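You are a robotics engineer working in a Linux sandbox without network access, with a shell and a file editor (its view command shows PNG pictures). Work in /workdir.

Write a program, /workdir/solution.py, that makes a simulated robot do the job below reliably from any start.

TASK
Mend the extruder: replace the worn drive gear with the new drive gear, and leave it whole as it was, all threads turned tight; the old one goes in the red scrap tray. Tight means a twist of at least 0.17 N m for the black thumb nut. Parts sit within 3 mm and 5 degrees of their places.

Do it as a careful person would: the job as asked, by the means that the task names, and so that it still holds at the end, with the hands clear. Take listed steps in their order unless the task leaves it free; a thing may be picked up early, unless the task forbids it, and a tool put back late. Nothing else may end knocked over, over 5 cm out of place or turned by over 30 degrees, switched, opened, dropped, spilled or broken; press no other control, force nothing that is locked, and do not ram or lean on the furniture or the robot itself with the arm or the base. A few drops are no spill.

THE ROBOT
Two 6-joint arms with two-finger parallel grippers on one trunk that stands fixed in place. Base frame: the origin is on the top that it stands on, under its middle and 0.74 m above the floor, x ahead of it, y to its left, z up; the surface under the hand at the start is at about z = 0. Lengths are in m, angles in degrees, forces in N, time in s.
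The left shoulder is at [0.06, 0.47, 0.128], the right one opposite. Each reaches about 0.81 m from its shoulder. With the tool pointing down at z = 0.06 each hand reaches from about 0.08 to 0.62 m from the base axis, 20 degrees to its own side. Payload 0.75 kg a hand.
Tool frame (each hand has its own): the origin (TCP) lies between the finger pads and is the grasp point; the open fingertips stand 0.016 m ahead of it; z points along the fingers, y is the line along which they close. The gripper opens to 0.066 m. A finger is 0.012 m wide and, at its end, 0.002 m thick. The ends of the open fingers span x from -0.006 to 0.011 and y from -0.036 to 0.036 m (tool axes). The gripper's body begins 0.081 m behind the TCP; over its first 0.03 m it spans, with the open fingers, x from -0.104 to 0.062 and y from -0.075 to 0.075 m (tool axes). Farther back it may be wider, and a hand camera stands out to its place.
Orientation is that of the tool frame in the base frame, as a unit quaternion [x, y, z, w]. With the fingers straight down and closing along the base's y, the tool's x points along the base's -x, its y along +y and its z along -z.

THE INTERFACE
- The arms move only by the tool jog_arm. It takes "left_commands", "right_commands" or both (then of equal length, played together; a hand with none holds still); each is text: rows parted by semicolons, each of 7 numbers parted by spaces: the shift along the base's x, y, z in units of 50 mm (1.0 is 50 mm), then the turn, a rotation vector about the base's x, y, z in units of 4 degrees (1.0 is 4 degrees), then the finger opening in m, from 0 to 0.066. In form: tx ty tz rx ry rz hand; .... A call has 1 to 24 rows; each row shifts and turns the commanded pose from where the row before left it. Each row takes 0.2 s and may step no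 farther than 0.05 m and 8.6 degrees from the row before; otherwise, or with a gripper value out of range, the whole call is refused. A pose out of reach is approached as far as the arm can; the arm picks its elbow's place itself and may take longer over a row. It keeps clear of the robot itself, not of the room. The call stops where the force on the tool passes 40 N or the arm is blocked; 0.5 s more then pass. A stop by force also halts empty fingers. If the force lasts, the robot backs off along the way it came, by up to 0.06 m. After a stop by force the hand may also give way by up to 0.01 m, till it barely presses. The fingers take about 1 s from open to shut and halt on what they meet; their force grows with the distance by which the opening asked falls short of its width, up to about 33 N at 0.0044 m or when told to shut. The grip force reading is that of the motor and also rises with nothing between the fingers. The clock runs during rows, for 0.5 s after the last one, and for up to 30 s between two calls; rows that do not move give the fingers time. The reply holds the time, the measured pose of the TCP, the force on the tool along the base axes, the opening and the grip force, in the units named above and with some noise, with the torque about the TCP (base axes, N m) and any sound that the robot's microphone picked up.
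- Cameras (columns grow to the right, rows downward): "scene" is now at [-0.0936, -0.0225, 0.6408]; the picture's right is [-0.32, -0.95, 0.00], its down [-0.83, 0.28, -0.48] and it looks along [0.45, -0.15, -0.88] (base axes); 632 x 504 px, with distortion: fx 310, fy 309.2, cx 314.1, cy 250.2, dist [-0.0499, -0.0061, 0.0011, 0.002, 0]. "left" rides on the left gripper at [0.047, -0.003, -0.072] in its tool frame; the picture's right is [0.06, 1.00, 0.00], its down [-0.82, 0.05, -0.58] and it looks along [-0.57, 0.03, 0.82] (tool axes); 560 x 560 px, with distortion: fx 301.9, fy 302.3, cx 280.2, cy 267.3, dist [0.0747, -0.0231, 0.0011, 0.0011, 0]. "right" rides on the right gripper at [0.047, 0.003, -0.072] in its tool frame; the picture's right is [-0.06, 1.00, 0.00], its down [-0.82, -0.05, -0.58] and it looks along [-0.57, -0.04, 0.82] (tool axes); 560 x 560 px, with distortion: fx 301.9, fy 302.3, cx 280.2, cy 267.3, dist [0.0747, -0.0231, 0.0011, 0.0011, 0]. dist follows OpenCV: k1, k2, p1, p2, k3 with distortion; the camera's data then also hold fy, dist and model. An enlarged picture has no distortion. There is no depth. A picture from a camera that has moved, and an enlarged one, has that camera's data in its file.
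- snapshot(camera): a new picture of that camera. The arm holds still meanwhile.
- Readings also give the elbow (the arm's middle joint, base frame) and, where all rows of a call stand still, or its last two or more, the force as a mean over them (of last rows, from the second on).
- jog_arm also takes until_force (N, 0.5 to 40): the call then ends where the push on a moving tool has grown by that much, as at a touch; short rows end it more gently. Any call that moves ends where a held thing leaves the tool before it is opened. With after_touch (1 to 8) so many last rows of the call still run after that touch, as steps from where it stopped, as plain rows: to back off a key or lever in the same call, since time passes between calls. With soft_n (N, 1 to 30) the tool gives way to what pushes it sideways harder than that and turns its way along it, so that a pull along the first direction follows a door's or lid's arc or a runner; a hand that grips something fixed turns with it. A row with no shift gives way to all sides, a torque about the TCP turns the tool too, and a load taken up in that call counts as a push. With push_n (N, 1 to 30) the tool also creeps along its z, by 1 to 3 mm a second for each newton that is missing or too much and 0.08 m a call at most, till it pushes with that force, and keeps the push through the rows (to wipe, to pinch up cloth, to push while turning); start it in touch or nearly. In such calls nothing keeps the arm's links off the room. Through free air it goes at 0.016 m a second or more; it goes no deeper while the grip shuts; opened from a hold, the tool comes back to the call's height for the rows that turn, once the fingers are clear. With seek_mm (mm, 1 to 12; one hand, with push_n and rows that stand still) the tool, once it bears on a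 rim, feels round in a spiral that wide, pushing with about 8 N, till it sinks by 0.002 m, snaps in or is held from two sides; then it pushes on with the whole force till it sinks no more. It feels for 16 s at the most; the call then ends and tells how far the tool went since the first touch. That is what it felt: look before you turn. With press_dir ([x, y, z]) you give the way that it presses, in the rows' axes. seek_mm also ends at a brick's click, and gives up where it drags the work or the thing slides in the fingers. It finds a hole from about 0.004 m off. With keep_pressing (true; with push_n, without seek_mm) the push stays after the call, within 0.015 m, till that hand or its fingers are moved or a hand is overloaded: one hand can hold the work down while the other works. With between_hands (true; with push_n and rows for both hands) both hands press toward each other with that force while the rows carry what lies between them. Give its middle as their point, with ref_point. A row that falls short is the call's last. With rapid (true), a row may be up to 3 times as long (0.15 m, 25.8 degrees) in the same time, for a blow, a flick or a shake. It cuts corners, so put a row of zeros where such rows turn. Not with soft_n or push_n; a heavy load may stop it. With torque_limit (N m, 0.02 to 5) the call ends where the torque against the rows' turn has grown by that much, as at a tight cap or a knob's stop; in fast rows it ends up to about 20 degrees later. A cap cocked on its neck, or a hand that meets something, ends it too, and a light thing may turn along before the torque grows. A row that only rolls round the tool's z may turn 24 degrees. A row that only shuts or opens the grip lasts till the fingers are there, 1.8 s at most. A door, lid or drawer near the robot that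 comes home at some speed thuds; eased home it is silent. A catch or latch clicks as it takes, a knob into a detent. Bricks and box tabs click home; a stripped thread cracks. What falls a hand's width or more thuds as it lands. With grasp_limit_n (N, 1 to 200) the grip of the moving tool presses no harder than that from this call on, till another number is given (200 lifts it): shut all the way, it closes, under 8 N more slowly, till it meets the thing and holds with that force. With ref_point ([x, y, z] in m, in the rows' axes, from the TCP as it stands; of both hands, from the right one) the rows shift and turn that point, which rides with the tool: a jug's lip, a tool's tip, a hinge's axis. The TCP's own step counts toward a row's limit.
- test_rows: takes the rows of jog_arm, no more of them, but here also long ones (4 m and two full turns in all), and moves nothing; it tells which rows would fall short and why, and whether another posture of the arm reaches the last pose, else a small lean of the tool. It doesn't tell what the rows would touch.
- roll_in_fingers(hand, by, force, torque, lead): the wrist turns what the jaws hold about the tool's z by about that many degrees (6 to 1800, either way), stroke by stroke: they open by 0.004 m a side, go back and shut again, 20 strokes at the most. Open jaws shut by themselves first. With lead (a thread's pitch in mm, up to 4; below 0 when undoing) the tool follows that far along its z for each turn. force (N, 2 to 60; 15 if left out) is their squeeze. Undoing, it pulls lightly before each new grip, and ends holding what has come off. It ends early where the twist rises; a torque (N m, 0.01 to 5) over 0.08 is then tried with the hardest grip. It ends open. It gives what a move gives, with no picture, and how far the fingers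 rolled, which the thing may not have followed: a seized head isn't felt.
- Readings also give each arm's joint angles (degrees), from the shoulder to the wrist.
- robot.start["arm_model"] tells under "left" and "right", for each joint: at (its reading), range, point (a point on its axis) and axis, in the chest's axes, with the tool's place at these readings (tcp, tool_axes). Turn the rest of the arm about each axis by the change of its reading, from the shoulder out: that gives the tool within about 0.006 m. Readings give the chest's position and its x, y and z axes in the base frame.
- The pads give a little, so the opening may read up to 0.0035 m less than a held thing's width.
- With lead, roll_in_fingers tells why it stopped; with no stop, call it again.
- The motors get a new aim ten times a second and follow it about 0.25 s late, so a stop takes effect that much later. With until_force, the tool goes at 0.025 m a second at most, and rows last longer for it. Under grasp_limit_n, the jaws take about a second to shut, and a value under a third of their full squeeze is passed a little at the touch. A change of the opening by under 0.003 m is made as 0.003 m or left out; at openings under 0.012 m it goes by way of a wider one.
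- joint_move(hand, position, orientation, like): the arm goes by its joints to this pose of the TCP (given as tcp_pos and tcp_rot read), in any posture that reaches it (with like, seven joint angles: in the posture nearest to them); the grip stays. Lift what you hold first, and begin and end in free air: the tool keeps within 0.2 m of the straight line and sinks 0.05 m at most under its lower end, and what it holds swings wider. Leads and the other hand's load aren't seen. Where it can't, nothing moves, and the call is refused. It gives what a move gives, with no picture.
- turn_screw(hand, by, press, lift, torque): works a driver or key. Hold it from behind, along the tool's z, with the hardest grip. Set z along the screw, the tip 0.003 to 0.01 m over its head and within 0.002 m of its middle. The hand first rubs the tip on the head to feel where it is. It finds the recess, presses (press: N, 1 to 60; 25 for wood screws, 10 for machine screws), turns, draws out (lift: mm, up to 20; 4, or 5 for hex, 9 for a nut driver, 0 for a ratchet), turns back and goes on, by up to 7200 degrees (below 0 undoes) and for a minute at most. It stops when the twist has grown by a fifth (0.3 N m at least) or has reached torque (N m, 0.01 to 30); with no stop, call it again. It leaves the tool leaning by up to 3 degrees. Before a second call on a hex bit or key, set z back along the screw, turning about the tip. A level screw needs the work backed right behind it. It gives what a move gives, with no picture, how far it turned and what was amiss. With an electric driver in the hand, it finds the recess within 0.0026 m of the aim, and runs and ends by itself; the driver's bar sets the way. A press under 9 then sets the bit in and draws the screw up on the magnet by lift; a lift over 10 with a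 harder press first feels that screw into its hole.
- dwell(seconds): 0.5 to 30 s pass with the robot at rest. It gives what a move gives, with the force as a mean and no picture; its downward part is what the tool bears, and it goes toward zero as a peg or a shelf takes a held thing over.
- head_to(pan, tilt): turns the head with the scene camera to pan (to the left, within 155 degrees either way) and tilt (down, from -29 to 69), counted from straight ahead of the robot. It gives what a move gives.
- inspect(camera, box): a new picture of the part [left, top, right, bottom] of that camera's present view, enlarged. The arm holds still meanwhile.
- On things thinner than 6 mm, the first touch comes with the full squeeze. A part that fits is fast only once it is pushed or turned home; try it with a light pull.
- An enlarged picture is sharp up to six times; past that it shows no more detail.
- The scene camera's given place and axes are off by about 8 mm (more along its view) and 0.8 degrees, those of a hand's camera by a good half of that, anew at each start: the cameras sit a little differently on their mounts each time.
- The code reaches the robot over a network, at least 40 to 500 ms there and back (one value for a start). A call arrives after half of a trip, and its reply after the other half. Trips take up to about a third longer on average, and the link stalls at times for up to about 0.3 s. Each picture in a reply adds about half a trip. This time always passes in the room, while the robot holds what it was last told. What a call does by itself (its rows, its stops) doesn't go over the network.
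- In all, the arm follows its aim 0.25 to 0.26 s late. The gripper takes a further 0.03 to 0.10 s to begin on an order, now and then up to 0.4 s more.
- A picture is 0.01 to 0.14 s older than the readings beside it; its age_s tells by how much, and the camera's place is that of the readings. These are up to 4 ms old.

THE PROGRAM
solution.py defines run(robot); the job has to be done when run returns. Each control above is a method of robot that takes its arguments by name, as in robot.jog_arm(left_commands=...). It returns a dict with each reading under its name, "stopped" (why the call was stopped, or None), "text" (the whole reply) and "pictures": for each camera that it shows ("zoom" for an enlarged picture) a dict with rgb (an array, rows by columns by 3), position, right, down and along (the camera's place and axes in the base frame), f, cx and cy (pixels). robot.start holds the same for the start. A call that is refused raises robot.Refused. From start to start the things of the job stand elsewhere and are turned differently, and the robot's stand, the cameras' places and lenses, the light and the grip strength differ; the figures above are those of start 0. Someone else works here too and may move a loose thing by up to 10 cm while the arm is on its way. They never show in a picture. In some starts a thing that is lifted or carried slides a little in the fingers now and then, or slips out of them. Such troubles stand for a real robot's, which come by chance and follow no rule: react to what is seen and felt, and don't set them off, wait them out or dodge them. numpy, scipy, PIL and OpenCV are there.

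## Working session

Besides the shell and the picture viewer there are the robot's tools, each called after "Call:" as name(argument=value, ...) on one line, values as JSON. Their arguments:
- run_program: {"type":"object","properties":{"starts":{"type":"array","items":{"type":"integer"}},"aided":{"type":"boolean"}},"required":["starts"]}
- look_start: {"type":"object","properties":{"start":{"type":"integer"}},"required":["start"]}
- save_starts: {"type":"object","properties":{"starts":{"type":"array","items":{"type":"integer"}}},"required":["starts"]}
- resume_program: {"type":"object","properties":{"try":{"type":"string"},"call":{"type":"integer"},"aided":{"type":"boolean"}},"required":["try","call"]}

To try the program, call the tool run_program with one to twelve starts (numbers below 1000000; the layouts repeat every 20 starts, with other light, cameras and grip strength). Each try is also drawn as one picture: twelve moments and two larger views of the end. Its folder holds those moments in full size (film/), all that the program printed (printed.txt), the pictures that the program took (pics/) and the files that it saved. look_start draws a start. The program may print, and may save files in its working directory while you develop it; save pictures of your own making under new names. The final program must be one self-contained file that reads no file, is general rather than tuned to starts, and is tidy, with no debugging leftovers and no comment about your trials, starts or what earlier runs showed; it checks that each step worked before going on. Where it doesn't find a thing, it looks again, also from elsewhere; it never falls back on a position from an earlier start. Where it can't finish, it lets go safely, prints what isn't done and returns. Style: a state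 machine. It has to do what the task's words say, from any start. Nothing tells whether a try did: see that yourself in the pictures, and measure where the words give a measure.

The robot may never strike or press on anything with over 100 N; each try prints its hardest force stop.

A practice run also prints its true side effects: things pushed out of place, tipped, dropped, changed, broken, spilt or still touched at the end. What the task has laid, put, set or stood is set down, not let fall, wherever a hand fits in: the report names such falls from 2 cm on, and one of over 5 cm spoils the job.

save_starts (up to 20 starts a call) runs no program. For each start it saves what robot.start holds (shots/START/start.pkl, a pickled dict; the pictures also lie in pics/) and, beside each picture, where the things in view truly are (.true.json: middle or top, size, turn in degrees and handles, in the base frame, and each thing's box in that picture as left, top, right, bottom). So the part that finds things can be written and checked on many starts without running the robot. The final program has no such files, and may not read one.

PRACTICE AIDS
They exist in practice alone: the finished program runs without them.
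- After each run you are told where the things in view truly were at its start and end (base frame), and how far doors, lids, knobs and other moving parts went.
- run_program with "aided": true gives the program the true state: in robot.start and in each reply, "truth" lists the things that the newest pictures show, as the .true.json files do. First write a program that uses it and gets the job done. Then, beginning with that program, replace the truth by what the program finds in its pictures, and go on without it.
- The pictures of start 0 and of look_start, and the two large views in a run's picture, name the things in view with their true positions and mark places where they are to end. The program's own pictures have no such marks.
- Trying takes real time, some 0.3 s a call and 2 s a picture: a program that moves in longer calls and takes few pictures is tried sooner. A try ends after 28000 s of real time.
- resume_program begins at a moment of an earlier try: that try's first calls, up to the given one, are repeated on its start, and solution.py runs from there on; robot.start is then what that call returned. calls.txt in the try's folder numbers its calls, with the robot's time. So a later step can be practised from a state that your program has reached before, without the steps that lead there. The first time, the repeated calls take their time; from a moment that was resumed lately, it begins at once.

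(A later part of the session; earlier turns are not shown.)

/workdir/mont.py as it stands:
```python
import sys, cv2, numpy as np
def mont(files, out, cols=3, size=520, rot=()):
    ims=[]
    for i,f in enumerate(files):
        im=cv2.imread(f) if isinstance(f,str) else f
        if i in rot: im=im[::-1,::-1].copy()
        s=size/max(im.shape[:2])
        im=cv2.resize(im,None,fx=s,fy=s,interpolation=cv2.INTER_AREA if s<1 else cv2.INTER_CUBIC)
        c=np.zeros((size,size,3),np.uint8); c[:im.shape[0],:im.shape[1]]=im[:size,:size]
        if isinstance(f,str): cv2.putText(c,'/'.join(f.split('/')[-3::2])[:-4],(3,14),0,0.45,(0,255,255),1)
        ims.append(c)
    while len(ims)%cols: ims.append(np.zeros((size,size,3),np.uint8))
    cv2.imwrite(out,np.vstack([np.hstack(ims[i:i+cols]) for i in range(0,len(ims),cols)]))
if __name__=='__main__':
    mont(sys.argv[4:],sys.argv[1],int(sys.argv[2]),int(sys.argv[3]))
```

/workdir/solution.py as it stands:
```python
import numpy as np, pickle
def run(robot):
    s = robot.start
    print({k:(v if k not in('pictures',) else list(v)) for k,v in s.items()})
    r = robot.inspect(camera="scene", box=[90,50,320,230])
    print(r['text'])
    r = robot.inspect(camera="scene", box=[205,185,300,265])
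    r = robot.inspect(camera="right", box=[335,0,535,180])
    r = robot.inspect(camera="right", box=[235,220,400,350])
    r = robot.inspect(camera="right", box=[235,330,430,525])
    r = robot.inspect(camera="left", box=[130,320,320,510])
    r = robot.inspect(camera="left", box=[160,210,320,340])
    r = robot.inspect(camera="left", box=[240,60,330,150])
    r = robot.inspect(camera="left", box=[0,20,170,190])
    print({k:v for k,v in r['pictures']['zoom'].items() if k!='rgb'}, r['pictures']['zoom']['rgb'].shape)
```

View /workdir/tmp/a.png

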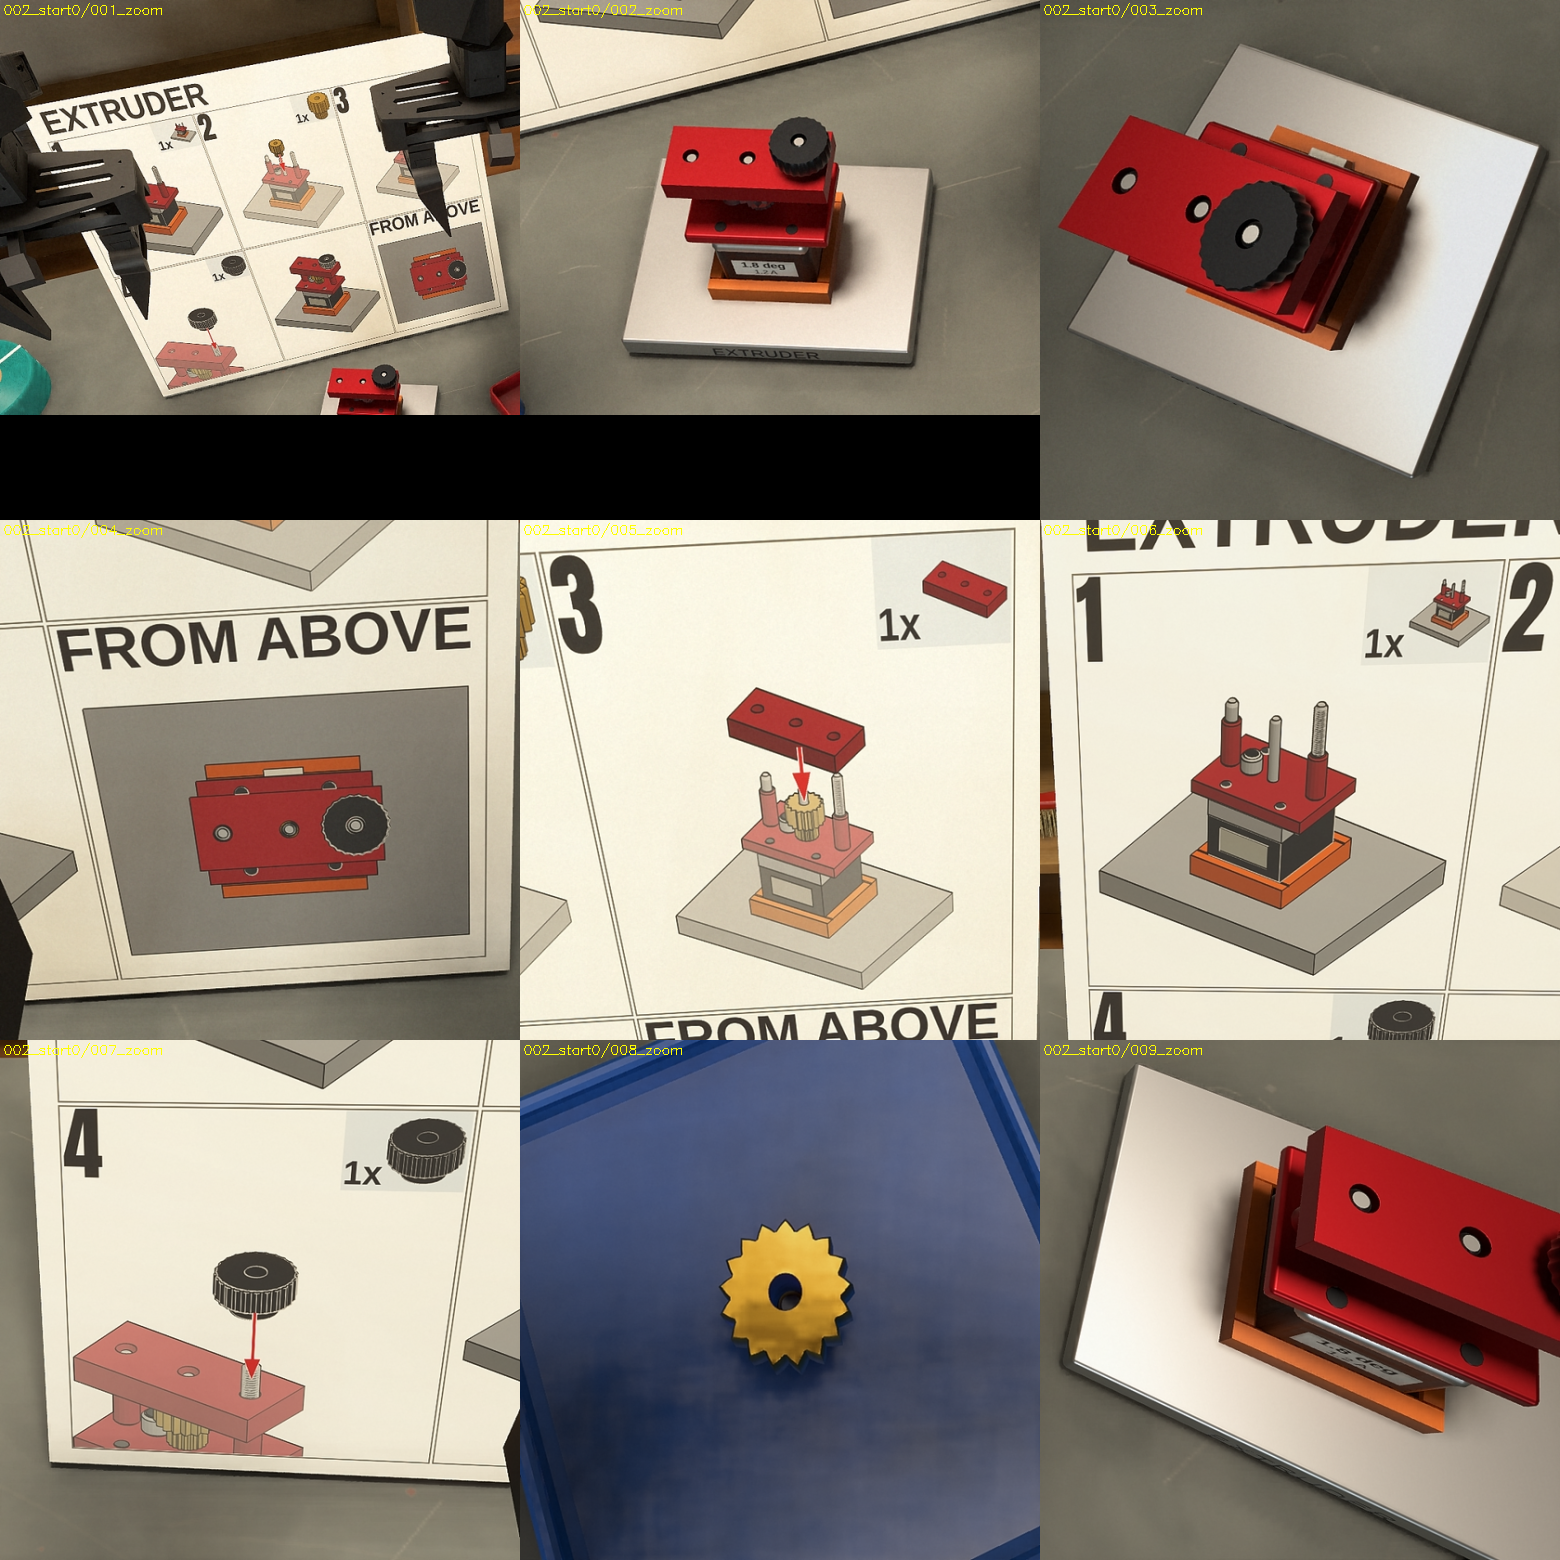

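```bash
cd /workdir; python3 -c "
from mont import *
import json,pickle
mont(['shots/%d/pics/000_scene.png'%i for i in range(0,10)],'tmp/a.png',4,500)
mont(['shots/%d/pics/000_scene.png'%i for i in range(10,20)],'tmp/b.png',4,500)
for i in range(20):
    s=pickle.load(open('shots/%d/start.pkl'%i,'rb'))
    t=json.load(open('shots/%d/pics/000_scene.true.json'%i))['things']
    print(i,s['left_tcp_pos'],s['right_tcp_pos'],s['head pan, tilt'],s['chest position'],s['pictures']['scene']['position'])
    for x in t:
        if x['name']!='scrap': print('    ',x['name'],x.get('centre'),x['size'],x['yaw'],x.get('foot_top_z'))
"
```

```text
0 [0.3101, 0.1716, 0.2725] [0.3279, -0.1347, 0.2619] [-18.7, 61.4] [-0.0001, -0.0003, 0.1279] [-0.0936 -0.0225  0.6408]
     extruder [0.32, 0.005, 0.051] [0.13, 0.1, 0.102] -112.0 [0.0, 0.102]
     new drive gear [0.305, 0.196, 0.016] [0.022, 0.021, 0.02] -65.0 [0.006, 0.026]
     extruder cover [0.32, 0.005, 0.084] [0.068, 0.03, 0.01] -112.0 [0.079, 0.089]
     black thumb nut [0.311, -0.017, 0.096] [0.025, 0.024, 0.014] -112.0 [0.089, 0.103]
     red scrap tray [0.274, -0.19, 0.013] [0.11, 0.11, 0.025] -75.0 [0.0, 0.025]
     blue parts tray [0.305, 0.196, 0.006] [0.1, 0.1, 0.011] -65.0 [0.0, 0.011]
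     extruder leaflet [0.529, 0.02, 0.133] [0.42, 0.193, 0.265] -91.0 [0.0, 0.265]
     teal refill coil [0.5, 0.42, 0.018] [0.124, 0.124, 0.036] -172.0 [0.0, 0.036]
1 [0.3366, 0.1104, 0.2689] [0.3109, -0.1692, 0.2333] [-9.9, 59.9] [0.0001, 0.0, 0.128] [-0.0891 -0.0124  0.6426]
     extruder [0.238, 0.0, 0.051] [0.13, 0.1, 0.102] -96.0 [0.0, 0.102]
     new drive gear [0.234, 0.17, 0.016] [0.022, 0.021, 0.02] -86.0 [0.006, 0.026]
     extruder cover [0.238, 0.0, 0.084] [0.068, 0.03, 0.01] -96.0 [0.079, 0.089]
     black thumb nut [0.236, -0.024, 0.096] [0.025, 0.024, 0.014] -96.0 [0.089, 0.103]
     extruder leaflet [0.476, -0.073, 0.133] [0.42, 0.193, 0.265] -90.0 [0.0, 0.265]
     red scrap tray [0.24, -0.185, 0.013] [0.11, 0.11, 0.025] -105.0 [0.0, 0.025]
     blue parts tray [0.234, 0.17, 0.006] [0.1, 0.1, 0.011] -86.0 [0.0, 0.011]
     teal refill coil [0.45, 0.42, 0.018] [0.124, 0.124, 0.036] -172.0 [0.0, 0.036]
2 [0.3212, 0.1497, 0.2331] [0.269, -0.1094, 0.2837] [-11.1, 52.0] [-0.0002, -0.0001, 0.128] [-0.08   -0.0158  0.6532]
     extruder [0.366, -0.007, 0.051] [0.13, 0.1, 0.102] -63.0 [0.0, 0.102]
     new drive gear [0.348, 0.146, 0.016] [0.022, 0.021, 0.02] -88.0 [0.006, 0.026]
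     extruder cover [0.366, -0.007, 0.084] [0.068, 0.03, 0.01] -63.0 [0.079, 0.089]
     black thumb nut [0.377, -0.028, 0.096] [0.025, 0.024, 0.014] -63.0 [0.089, 0.103]
     worn drive gear [0.366, -0.007, 0.068] [0.022, 0.021, 0.02] -63.0 [0.058, 0.078]
     blue parts tray [0.348, 0.146, 0.006] [0.1, 0.1, 0.011] -88.0 [0.0, 0.011]
     red scrap tray [0.319, -0.178, 0.013] [0.11, 0.11, 0.025] -84.0 [0.0, 0.025]
     extruder leaflet [0.581, -0.024, 0.133] [0.42, 0.193, 0.265] -93.0 [0.0, 0.265]
     teal refill coil [0.55, 0.42, 0.018] [0.124, 0.124, 0.036] -172.0 [0.0, 0.036]
3 [0.3239, 0.1438, 0.2645] [0.3326, -0.1213, 0.2723] [-12.3, 60.3] [0.0001, 0.0002, 0.1282] [-0.0901 -0.0152  0.642 ]
     extruder [0.206, 0.026, 0.051] [0.13, 0.1, 0.102] -148.0 [0.0, 0.102]
     new drive gear [0.25, 0.196, 0.016] [0.022, 0.021, 0.02] -100.0 [0.006, 0.026]
     extruder cover [0.206, 0.026, 0.084] [0.068, 0.03, 0.01] -148.0 [0.079, 0.089]
     black thumb nut [0.186, 0.014, 0.096] [0.025, 0.024, 0.014] -148.0 [0.089, 0.103]
     extruder leaflet [0.458, -0.099, 0.133] [0.42, 0.193, 0.265] -88.0 [0.0, 0.265]
     blue parts tray [0.25, 0.196, 0.006] [0.1, 0.1, 0.011] -100.0 [0.0, 0.011]
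     red scrap tray [0.224, -0.176, 0.013] [0.11, 0.11, 0.025] -67.0 [0.0, 0.025]
     teal refill coil [0.45, 0.42, 0.018] [0.124, 0.124, 0.036] -172.0 [0.0, 0.036]
4 [0.3197, 0.1533, 0.2335] [0.3351, -0.1144, 0.232] [4.1, 53.0] [0.0, 0.0001, 0.128] [-0.0797  0.0057  0.6519]
     extruder [0.289, 0.04, 0.051] [0.13, 0.1, 0.102] -96.0 [0.0, 0.102]
     new drive gear [0.231, 0.191, 0.016] [0.022, 0.021, 0.02] -104.0 [0.006, 0.026]
     extruder cover [0.289, 0.04, 0.084] [0.068, 0.03, 0.01] -96.0 [0.079, 0.089]
     black thumb nut [0.287, 0.016, 0.096] [0.025, 0.024, 0.014] -96.0 [0.089, 0.103]
     extruder leaflet [0.483, -0.015, 0.133] [0.42, 0.193, 0.265] -83.0 [0.0, 0.265]
     blue parts tray [0.231, 0.191, 0.006] [0.1, 0.1, 0.011] -104.0 [0.0, 0.011]
     red scrap tray [0.221, -0.168, 0.013] [0.11, 0.11, 0.025] -84.0 [0.0, 0.025]
     teal refill coil [0.45, 0.42, 0.018] [0.124, 0.124, 0.036] -172.0 [0.0, 0.036]
5 [0.276, 0.0908, 0.2815] [0.3142, -0.1644, 0.2756] [-0.7, 57.6] [0.0, 0.0, 0.1279] [-0.085  -0.001   0.6456]
     extruder [0.281, 0.001, 0.051] [0.13, 0.1, 0.102] -47.0 [0.0, 0.102]
     new drive gear [0.273, 0.191, 0.016] [0.022, 0.021, 0.02] -110.0 [0.006, 0.026]
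     extruder cover [0.281, 0.001, 0.084] [0.068, 0.03, 0.01] -47.0 [0.079, 0.089]
     black thumb nut [0.298, -0.016, 0.096] [0.025, 0.024, 0.014] -47.0 [0.089, 0.103]
     red scrap tray [0.289, -0.216, 0.013] [0.11, 0.11, 0.025] -88.0 [0.0, 0.025]
     extruder leaflet [0.539, -0.108, 0.133] [0.42, 0.193, 0.265] -94.0 [0.0, 0.265]
     blue parts tray [0.273, 0.191, 0.006] [0.1, 0.1, 0.011] -110.0 [0.0, 0.011]
6 [0.3624, 0.2089, 0.2328] [0.2826, -0.0672, 0.2837] [11.4, 59.3] [0.0001, 0.0001, 0.128] [-0.0886  0.0144  0.6434]
     extruder [0.259, 0.061, 0.051] [0.13, 0.1, 0.102] -62.0 [0.0, 0.102]
     new drive gear [0.302, 0.235, 0.016] [0.022, 0.021, 0.02] -59.0 [0.006, 0.026]
     extruder cover [0.259, 0.061, 0.084] [0.068, 0.03, 0.01] -62.0 [0.079, 0.089]
     black thumb nut [0.271, 0.04, 0.096] [0.025, 0.024, 0.014] -62.0 [0.089, 0.103]
     blue parts tray [0.302, 0.235, 0.006] [0.1, 0.1, 0.011] -59.0 [0.0, 0.011]
     red scrap tray [0.276, -0.123, 0.013] [0.11, 0.11, 0.025] -111.0 [0.0, 0.025]
     extruder leaflet [0.513, 0.001, 0.133] [0.42, 0.193, 0.265] -90.0 [0.0, 0.265]
     teal refill coil [0.5, 0.47, 0.018] [0.124, 0.124, 0.036] -172.0 [0.0, 0.036]
7 [0.3309, 0.1282, 0.2335] [0.2853, -0.2096, 0.2971] [-3.5, 58.3] [0.0, -0.0001, 0.1278] [-0.0861 -0.0046  0.6447]
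     extruder [0.286, -0.042, 0.051] [0.13, 0.1, 0.102] -124.0 [0.0, 0.102]
     new drive gear [0.299, 0.194, 0.016] [0.022, 0.021, 0.02] -74.0 [0.006, 0.026]
     extruder cover [0.286, -0.042, 0.084] [0.068, 0.03, 0.01] -124.0 [0.079, 0.089]
     black thumb nut [0.273, -0.062, 0.096] [0.025, 0.024, 0.014] -124.0 [0.089, 0.103]
     blue parts tray [0.299, 0.194, 0.006] [0.1, 0.1, 0.011] -74.0 [0.0, 0.011]
     red scrap tray [0.275, -0.232, 0.013] [0.11, 0.11, 0.025] -100.0 [0.0, 0.025]
     extruder leaflet [0.527, -0.075, 0.133] [0.42, 0.193, 0.265] -86.0 [0.0, 0.265]
     teal refill coil [0.5, 0.37, 0.018] [0.124, 0.124, 0.036] -172.0 [0.0, 0.036]
8 [0.3505, 0.0523, 0.2317] [0.348, -0.233, 0.2337] [-3.1, 60.4] [-0.0, 0.0001, 0.1281] [-0.0888 -0.0039  0.642 ]
     extruder [0.309, -0.068, 0.051] [0.13, 0.1, 0.102] -118.0 [0.0, 0.102]
     new drive gear [0.282, 0.184, 0.016] [0.022, 0.021, 0.02] -81.0 [0.006, 0.026]
     extruder cover [0.309, -0.068, 0.084] [0.068, 0.03, 0.01] -118.0 [0.079, 0.089]
     black thumb nut [0.298, -0.089, 0.096] [0.025, 0.024, 0.014] -118.0 [0.089, 0.103]
     red scrap tray [0.294, -0.224, 0.013] [0.11, 0.11, 0.025] -95.0 [0.0, 0.025]
     extruder leaflet [0.531, -0.121, 0.133] [0.42, 0.193, 0.265] -91.0 [0.0, 0.265]
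     blue parts tray [0.282, 0.184, 0.006] [0.1, 0.1, 0.011] -81.0 [0.0, 0.011]
     teal refill coil [0.5, 0.37, 0.018] [0.124, 0.124, 0.036] -172.0 [0.0, 0.036]
9 [0.3275, 0.1357, 0.2328] [0.34, -0.0986, 0.2321] [4.5, 66.4] [0.0003, -0.0, 0.128] [-0.097   0.0048  0.635 ]
     extruder [0.144, 0.003, 0.051] [0.13, 0.1, 0.102] -136.0 [0.0, 0.102]
     new drive gear [0.223, 0.226, 0.016] [0.022, 0.021, 0.02] -112.0 [0.006, 0.026]
     extruder cover [0.144, 0.003, 0.084] [0.068, 0.03, 0.01] -136.0 [0.079, 0.089]
     black thumb nut [0.127, -0.013, 0.096] [0.025, 0.024, 0.014] -136.0 [0.089, 0.103]
     extruder leaflet [0.482, 0.056, 0.133] [0.42, 0.193, 0.265] -93.0 [0.0, 0.265]
     blue parts tray [0.223, 0.226, 0.006] [0.1, 0.1, 0.011] -112.0 [0.0, 0.011]
     red scrap tray [0.229, -0.192, 0.013] [0.11, 0.11, 0.025] -90.0 [0.0, 0.025]
     teal refill coil [0.45, 0.42, 0.018] [0.124, 0.124, 0.036] -172.0 [0.0, 0.036]
10 [0.3307, 0.1278, 0.2331] [0.362, -0.2104, 0.234] [-13.3, 59.3] [-0.0, 0.0002, 0.1281] [-0.0891 -0.0167  0.6434]
     extruder [0.266, -0.017, 0.051] [0.13, 0.1, 0.102] -138.0 [0.0, 0.102]
     new drive gear [0.288, 0.181, 0.016] [0.022, 0.021, 0.02] -89.0 [0.006, 0.026]
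     extruder cover [0.266, -0.017, 0.084] [0.068, 0.03, 0.01] -138.0 [0.079, 0.089]
     black thumb nut [0.248, -0.033, 0.096] [0.025, 0.024, 0.014] -138.0 [0.089, 0.103]
     extruder leaflet [0.525, -0.133, 0.133] [0.42, 0.193, 0.265] -84.0 [0.0, 0.265]
     blue parts tray [0.288, 0.181, 0.006] [0.1, 0.1, 0.011] -89.0 [0.0, 0.011]
     red scrap tray [0.279, -0.228, 0.013] [0.11, 0.11, 0.025] -59.0 [0.0, 0.025]
     teal refill coil [0.5, 0.37, 0.018] [0.124, 0.124, 0.036] -172.0 [0.0, 0.036]
11 [0.3542, 0.324, 0.2982] [0.3484, -0.0658, 0.2317] [3.8, 67.6] [0.0001, -0.0002, 0.1278] [-0.0987  0.004   0.6337]
     extruder [0.289, 0.093, 0.051] [0.13, 0.1, 0.102] -81.0 [0.0, 0.102]
     new drive gear [0.255, 0.25, 0.016] [0.022, 0.021, 0.02] -96.0 [0.006, 0.026]
     extruder cover [0.289, 0.093, 0.084] [0.068, 0.03, 0.01] -81.0 [0.079, 0.089]
     black thumb nut [0.293, 0.07, 0.096] [0.025, 0.024, 0.014] -81.0 [0.089, 0.103]
     extruder leaflet [0.487, 0.078, 0.133] [0.42, 0.193, 0.265] -85.0 [0.0, 0.265]
     red scrap tray [0.219, -0.136, 0.013] [0.11, 0.11, 0.025] -96.0 [0.0, 0.025]
     blue parts tray [0.255, 0.25, 0.006] [0.1, 0.1, 0.011] -96.0 [0.0, 0.011]
     teal refill coil [0.45, 0.47, 0.018] [0.124, 0.124, 0.036] -172.0 [0.0, 0.036]
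12 [0.3429, 0.2399, 0.2345] [0.3457, -0.0796, 0.2318] [-12.7, 59.2] [-0.0001, -0.0, 0.1279] [-0.0889 -0.016   0.6435]
     extruder [0.168, 0.061, 0.051] [0.13, 0.1, 0.102] -131.0 [0.0, 0.102]
     new drive gear [0.229, 0.224, 0.016] [0.022, 0.021, 0.02] -88.0 [0.006, 0.026]
     extruder cover [0.168, 0.061, 0.084] [0.068, 0.03, 0.01] -131.0 [0.079, 0.089]
     black thumb nut [0.152, 0.043, 0.096] [0.025, 0.024, 0.014] -131.0 [0.089, 0.103]
     extruder leaflet [0.457, 0.062, 0.133] [0.42, 0.193, 0.265] -77.0 [0.0, 0.265]
     blue parts tray [0.229, 0.224, 0.006] [0.1, 0.1, 0.011] -88.0 [0.0, 0.011]
     red scrap tray [0.222, -0.182, 0.013] [0.11, 0.11, 0.025] -126.0 [0.0, 0.025]
     teal refill coil [0.45, 0.42, 0.018] [0.124, 0.124, 0.036] -172.0 [0.0, 0.036]
13 [0.334, 0.1185, 0.2327] [0.3289, -0.1312, 0.233] [-14.0, 58.0] [0.0, 0.0001, 0.128] [-0.0877 -0.018   0.6451]
     extruder [0.332, -0.001, 0.051] [0.13, 0.1, 0.102] -99.0 [0.0, 0.102]
     new drive gear [0.29, 0.155, 0.016] [0.022, 0.021, 0.02] -87.0 [0.006, 0.026]
     extruder cover [0.332, -0.001, 0.084] [0.068, 0.03, 0.01] -99.0 [0.079, 0.089]
     black thumb nut [0.329, -0.024, 0.096] [0.025, 0.024, 0.014] -99.0 [0.089, 0.103]
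     blue parts tray [0.29, 0.155, 0.006] [0.1, 0.1, 0.011] -87.0 [0.0, 0.011]
     red scrap tray [0.284, -0.205, 0.013] [0.11, 0.11, 0.025] -69.0 [0.0, 0.025]
     extruder leaflet [0.536, 0.04, 0.133] [0.42, 0.193, 0.265] -85.0 [0.0, 0.265]
     teal refill coil [0.5, 0.42, 0.018] [0.124, 0.124, 0.036] -172.0 [0.0, 0.036]
14 [0.3086, 0.174, 0.2335] [0.3374, -0.1087, 0.2326] [-9.5, 68.8] [0.0001, -0.0002, 0.128] [-0.1011 -0.0099  0.6324]
     extruder [0.18, 0.017, 0.051] [0.13, 0.1, 0.102] -74.0 [0.0, 0.102]
     new drive gear [0.219, 0.234, 0.016] [0.022, 0.021, 0.02] -80.0 [0.006, 0.026]
     extruder cover [0.18, 0.017, 0.084] [0.068, 0.03, 0.01] -74.0 [0.079, 0.089]
     black thumb nut [0.187, -0.006, 0.096] [0.025, 0.024, 0.014] -74.0 [0.089, 0.103]
     extruder leaflet [0.454, 0.067, 0.133] [0.42, 0.193, 0.265] -77.0 [0.0, 0.265]
     blue parts tray [0.219, 0.234, 0.006] [0.1, 0.1, 0.011] -80.0 [0.0, 0.011]
     red scrap tray [0.229, -0.194, 0.013] [0.11, 0.11, 0.025] -85.0 [0.0, 0.025]
     teal refill coil [0.45, 0.42, 0.018] [0.124, 0.124, 0.036] -172.0 [0.0, 0.036]
15 [0.2775, 0.0859, 0.2753] [0.3006, -0.1875, 0.2755] [-3.3, 58.4] [-0.0, -0.0001, 0.128] [-0.0862 -0.0042  0.6445]
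     extruder [0.241, -0.02, 0.051] [0.13, 0.1, 0.102] -138.0 [0.0, 0.102]
     new drive gear [0.28, 0.188, 0.016] [0.022, 0.021, 0.02] -86.0 [0.006, 0.026]
     extruder cover [0.241, -0.02, 0.084] [0.068, 0.03, 0.01] -138.0 [0.079, 0.089]
     black thumb nut [0.224, -0.036, 0.096] [0.025, 0.024, 0.014] -138.0 [0.089, 0.103]
     red scrap tray [0.291, -0.236, 0.013] [0.11, 0.11, 0.025] -80.0 [0.0, 0.025]
     blue parts tray [0.28, 0.188, 0.006] [0.1, 0.1, 0.011] -86.0 [0.0, 0.011]
     extruder leaflet [0.52, 0.007, 0.133] [0.42, 0.193, 0.265] -85.0 [0.0, 0.265]
     teal refill coil [0.5, 0.37, 0.018] [0.124, 0.124, 0.036] -172.0 [0.0, 0.036]
16 [0.3496, 0.0594, 0.2313] [0.3143, -0.1637, 0.2335] [2.5, 48.0] [0.0001, -0.0001, 0.1281] [-0.0743  0.0037  0.659 ]
     extruder [0.358, -0.068, 0.051] [0.13, 0.1, 0.102] -103.0 [0.0, 0.102]
     new drive gear [0.355, 0.182, 0.016] [0.022, 0.021, 0.02] -95.0 [0.006, 0.026]
     extruder cover [0.358, -0.067, 0.084] [0.068, 0.03, 0.01] -103.0 [0.079, 0.089]
     black thumb nut [0.353, -0.091, 0.096] [0.025, 0.024, 0.014] -103.0 [0.089, 0.103]
     red scrap tray [0.353, -0.242, 0.013] [0.11, 0.11, 0.025] -79.0 [0.0, 0.025]
     extruder leaflet [0.561, 0.005, 0.133] [0.42, 0.193, 0.265] -88.0 [0.0, 0.265]
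     blue parts tray [0.355, 0.182, 0.006] [0.1, 0.1, 0.011] -95.0 [0.0, 0.011]
     teal refill coil [0.55, 0.37, 0.018] [0.124, 0.124, 0.036] -172.0 [0.0, 0.036]
17 [0.3247, 0.1419, 0.2325] [0.3418, -0.0928, 0.2322] [-11.5, 62.6] [0.0001, 0.0001, 0.128] [-0.0929 -0.0137  0.6393]
     extruder [0.241, 0.015, 0.051] [0.13, 0.1, 0.102] -57.0 [0.0, 0.102]
     new drive gear [0.224, 0.215, 0.016] [0.022, 0.021, 0.02] -66.0 [0.006, 0.026]
     extruder cover [0.241, 0.015, 0.084] [0.068, 0.03, 0.01] -57.0 [0.079, 0.089]
     black thumb nut [0.254, -0.006, 0.096] [0.025, 0.024, 0.014] -57.0 [0.089, 0.103]
     extruder leaflet [0.48, 0.096, 0.133] [0.42, 0.193, 0.265] -86.0 [0.0, 0.265]
     blue parts tray [0.224, 0.215, 0.006] [0.1, 0.1, 0.011] -66.0 [0.0, 0.011]
     red scrap tray [0.225, -0.201, 0.013] [0.11, 0.11, 0.025] -91.0 [0.0, 0.025]
     teal refill coil [0.45, 0.42, 0.018] [0.124, 0.124, 0.036] -172.0 [0.0, 0.036]
18 [0.3174, 0.1579, 0.233] [0.3128, -0.1666, 0.2329] [-9.3, 68.8] [-0.0001, -0.0001, 0.1281] [-0.1011 -0.0096  0.6324]
     extruder [0.24, -0.01, 0.051] [0.13, 0.1, 0.102] -131.0 [0.0, 0.102]
     new drive gear [0.238, 0.181, 0.016] [0.022, 0.021, 0.02] -93.0 [0.006, 0.026]
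     extruder cover [0.24, -0.01, 0.084] [0.068, 0.03, 0.01] -131.0 [0.079, 0.089]
     black thumb nut [0.224, -0.028, 0.096] [0.025, 0.024, 0.014] -131.0 [0.089, 0.103]
     worn drive gear [0.24, -0.01, 0.068] [0.022, 0.021, 0.02] -131.0 [0.058, 0.078]
     extruder leaflet [0.473, -0.096, 0.133] [0.42, 0.193, 0.265] -78.0 [0.0, 0.265]
     red scrap tray [0.251, -0.181, 0.013] [0.11, 0.11, 0.025] -90.0 [0.0, 0.025]
     blue parts tray [0.238, 0.181, 0.006] [0.1, 0.1, 0.011] -93.0 [0.0, 0.011]
     teal refill coil [0.45, 0.42, 0.018] [0.124, 0.124, 0.036] -172.0 [0.0, 0.036]
19 [0.3576, 0.2172, 0.2337] [0.3283, -0.1328, 0.2333] [-13.9, 54.4] [0.0, 0.0001, 0.128] [-0.0835 -0.019   0.6498]
     extruder [0.172, 0.021, 0.051] [0.13, 0.1, 0.102] -98.0 [0.0, 0.102]
     new drive gear [0.254, 0.217, 0.016] [0.022, 0.021, 0.02] -126.0 [0.006, 0.026]
     extruder cover [0.172, 0.021, 0.084] [0.068, 0.03, 0.01] -98.0 [0.079, 0.089]
     black thumb nut [0.168, -0.003, 0.096] [0.025, 0.024, 0.014] -98.0 [0.089, 0.103]
     extruder leaflet [0.487, -0.056, 0.133] [0.42, 0.193, 0.265] -87.0 [0.0, 0.265]
     blue parts tray [0.254, 0.217, 0.006] [0.1, 0.1, 0.011] -126.0 [0.0, 0.011]
     red scrap tray [0.227, -0.196, 0.013] [0.11, 0.11, 0.025] -74.0 [0.0, 0.025]
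     teal refill coil [0.45, 0.42, 0.018] [0.124, 0.124, 0.036] -172.0 [0.0, 0.036]
```

View /workdir/tmp/a.png

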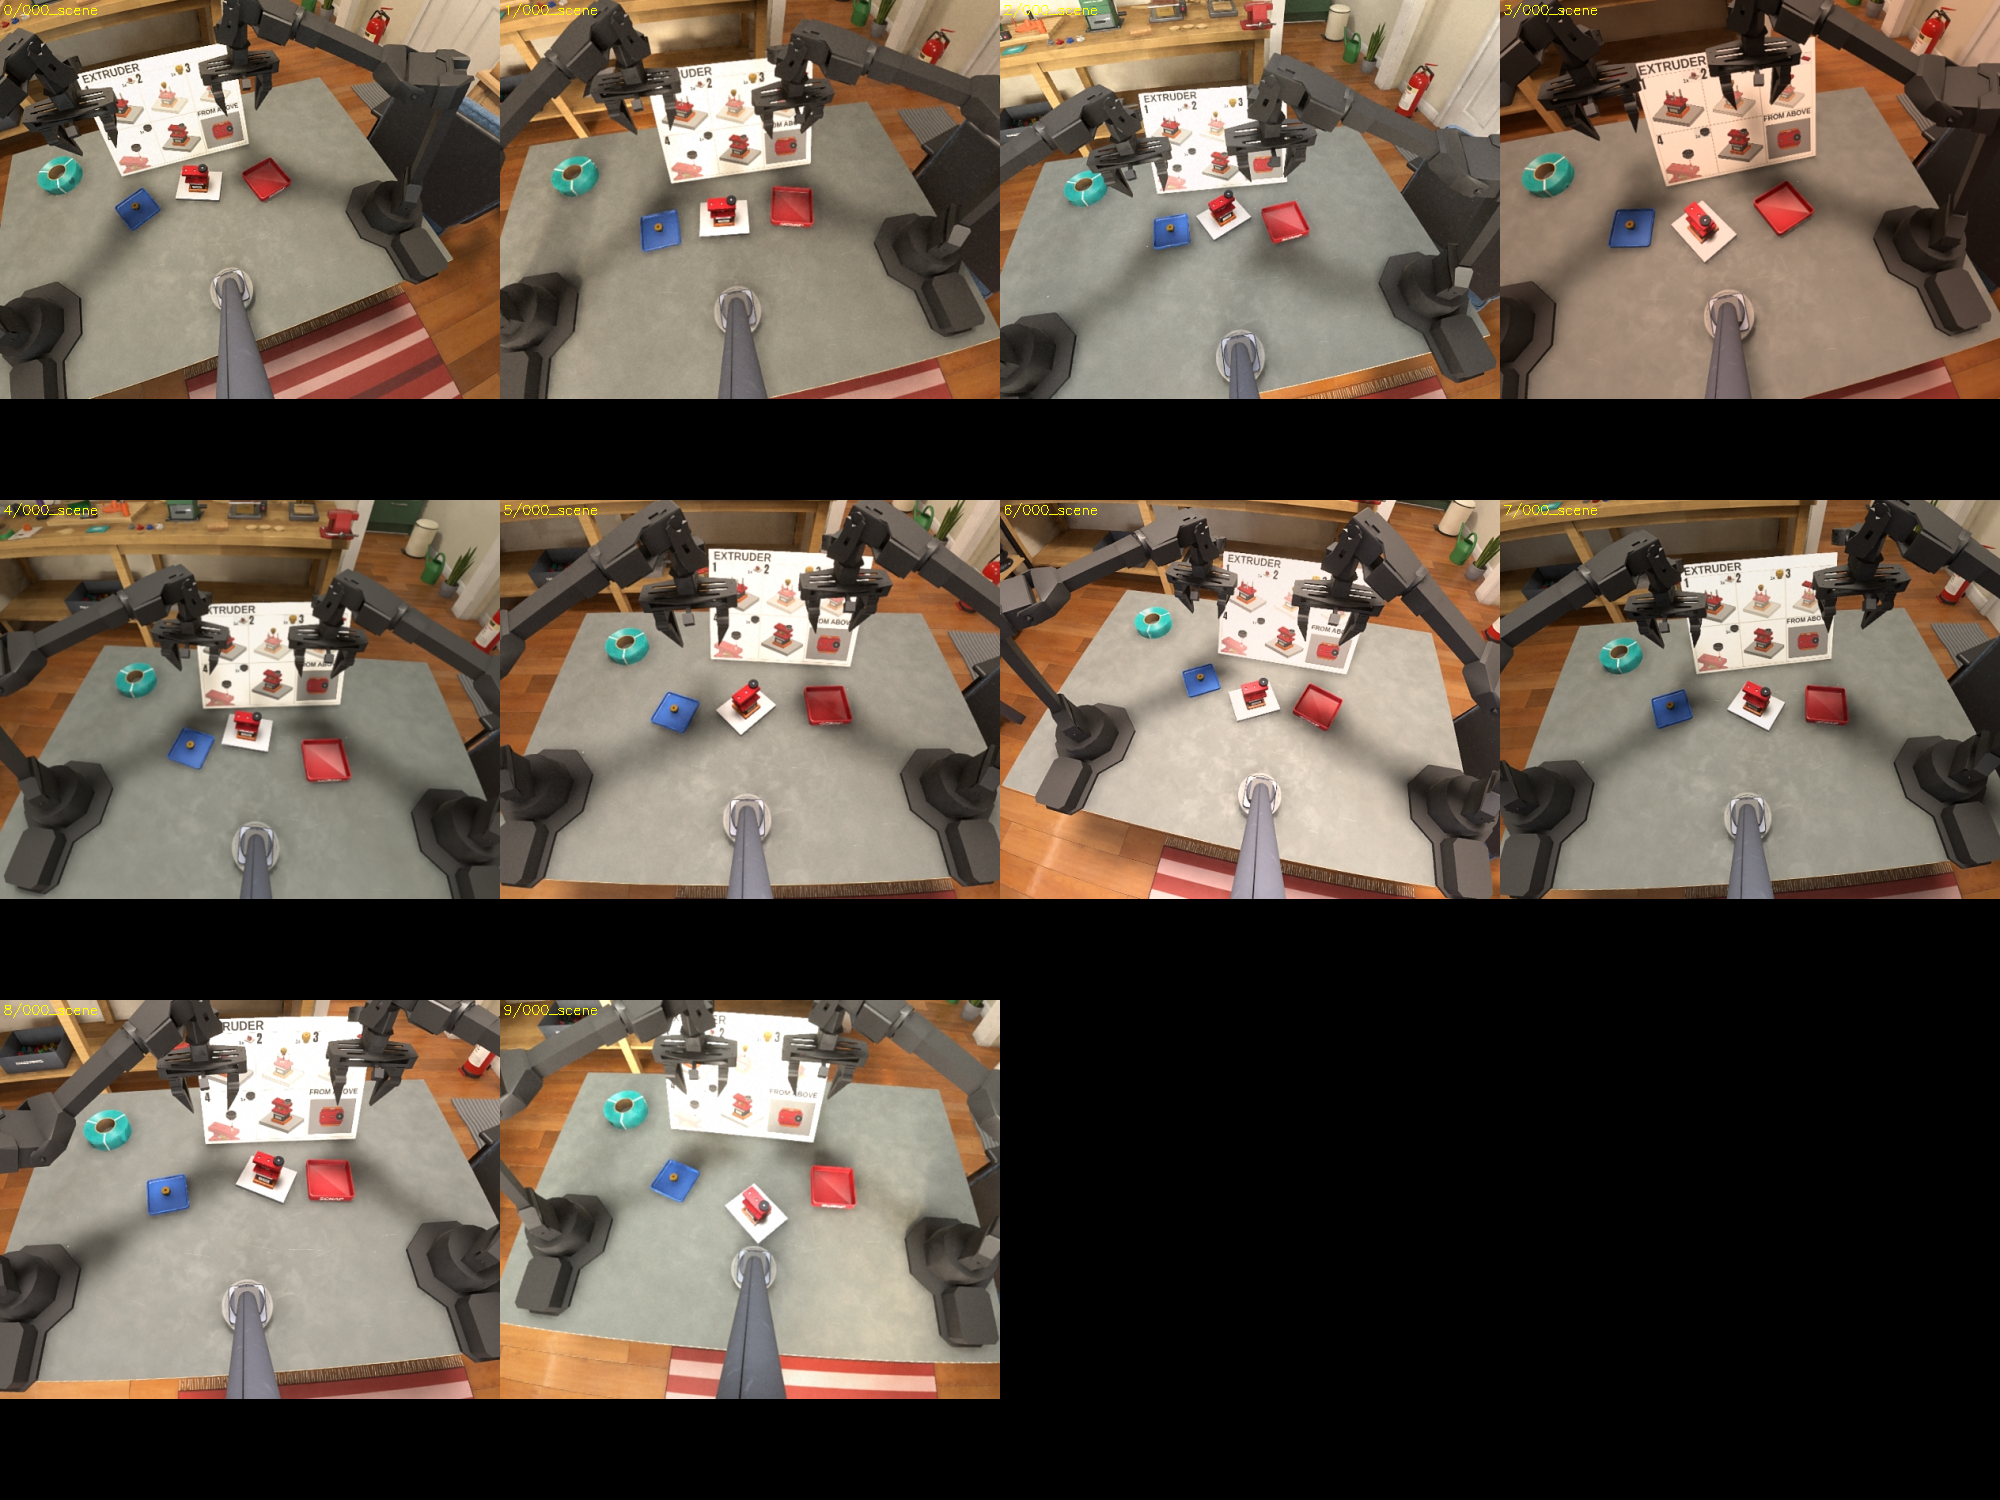

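View /workdir/tmp/b.png

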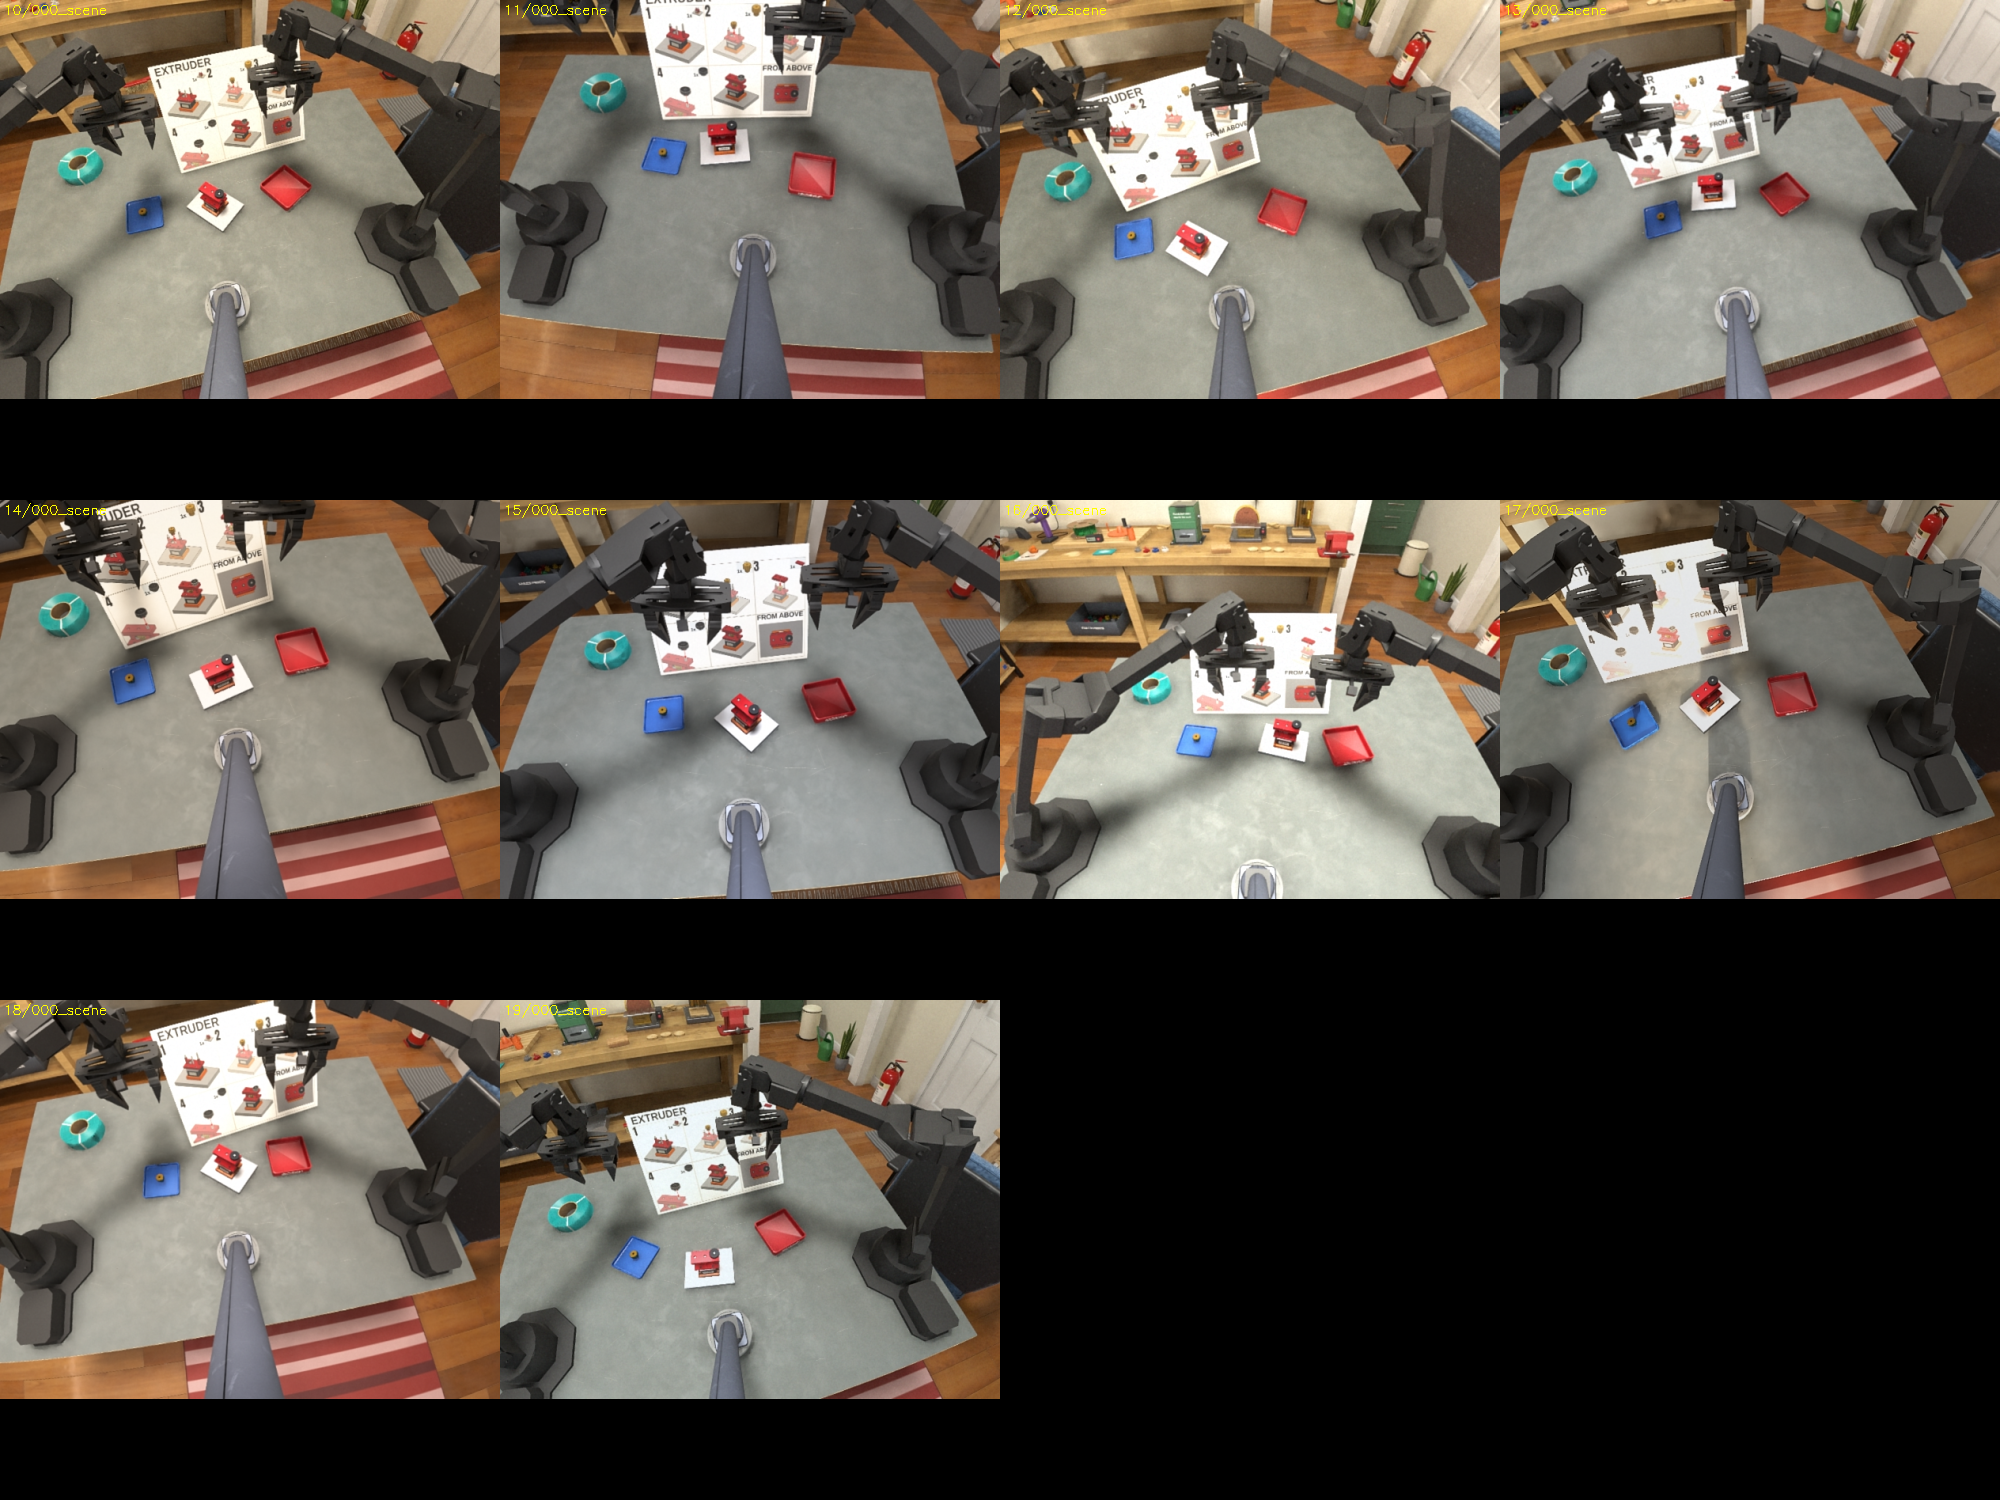

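```bash
cd /workdir; cat > devlib.py <<'EOF'
import numpy as np, pickle, time
from scipy.spatial.transform import Rotation as Rot
np.set_printoptions(precision=4, suppress=True, linewidth=160)
LOG=[]
def strip(r):
    d={k:v for k,v in r.items() if k not in('pictures','text')}
    d['text']=r.get('text')
    d['pictures']={k:{a:b for a,b in v.items() if a!='rgb'} for k,v in r.get('pictures',{}).items()}
    return d
def call(robot,name,**kw):
    r=getattr(robot,name)(**kw)
    LOG.append((name,kw,strip(r)))
    pickle.dump(LOG,open('log.pkl','wb'))
    return r
def down(yaw,lean=0):
    # yaw: heading of the tool's -x
    return Rot.from_euler('z',yaw,degrees=True)*Rot.from_euler('y',-lean,degrees=True)*Rot.from_quat([0,1,0,0])
class Arm:
    def __init__(s,robot,h):
        s.robot=robot; s.h=h; s.r=robot.start
        s.cp=s.p.copy(); s.cR=s.R; s.op=s.r[h+'_opening']
    @property
    def p(s): return np.array(s.r[s.h+'_tcp_pos'])
    @property
    def R(s): return Rot.from_quat(s.r[s.h+'_tcp_rot'])
    @property
    def q(s): return np.array(s.r[s.h+'_joint angles'])
    @property
    def F(s): return np.array(s.r[s.h+'_wrist_force'])
    def jog(s,dp=(0,0,0),dr=(0,0,0),op=None,n=None,hold=0,**kw):
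        dp=np.array(dp,float); dr=np.array(dr,float)
        if op is not None: s.op=op
        if n is None: n=int(max(1,np.ceil(np.linalg.norm(dp)/0.03),np.ceil(np.linalg.norm(dr)/8)))
        row=' '.join('%.5f'%v for v in (*(dp/n/0.05),*(dr/n/4),s.op))
        rows=[row]*n+['0 0 0 0 0 0 %.5f'%s.op]*hold
        s.r=call(s.robot,'jog_arm',**{s.h+'_commands':';'.join(rows)},**kw)
        s.cp=s.cp+dp; s.cR=Rot.from_rotvec(dr,degrees=True)*s.cR
        return s.r
    def goto(s,p,R,**kw):
        return s.jog(np.array(p)-s.cp,(R*s.cR.inv()).as_rotvec(degrees=True),**kw)
    def show(s,tag=''):
        print(tag,'t',s.r['t'],'p',s.p,'err mm',(s.p-s.cp).round(4)*1000,'rot',(s.R*s.cR.inv()).as_rotvec(degrees=True).round(2),'q',s.q,'F',s.F,'T',s.r[s.h+'_wrist_torque'],'op',s.r[s.h+'_opening'],s.r[s.h+'_grasp_force'],s.r['stopped'] or '')
def truth(r,name):
    for t in r.get('truth',[]):
        if t['name']==name: return t
EOF
cat > exp.py <<'EOF'
def run(robot):
    A=Arm(robot,'right')
    e=truth(robot.start,'extruder'); c=np.array(e['centre']); yaw=e['yaw']
    L=Arm(robot,'left')
    L.goto([0.25,0.3,0.25],down(0)); L.show('L')
    print(L.r['text'], list(L.r['pictures']))
    A.goto([c[0],c[1],0.17],down(yaw+180)); A.show()
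    print(A.r['text'], list(A.r['pictures']))
    A.jog(hold=3); A.show('hold')
    r=call(robot,'snapshot',camera='right')
    print(r['text'])
    for d in ([1,0,0],[0,1,0],[0,0,1]):
        for sg in (1,-1,-1,1):
            for i in range(4):
                A.jog(np.array(d)*0.002*sg); A.show(str(d)+str(sg))
EOF
cat devlib.py exp.py > solution.py
```

```text
(no output)
```

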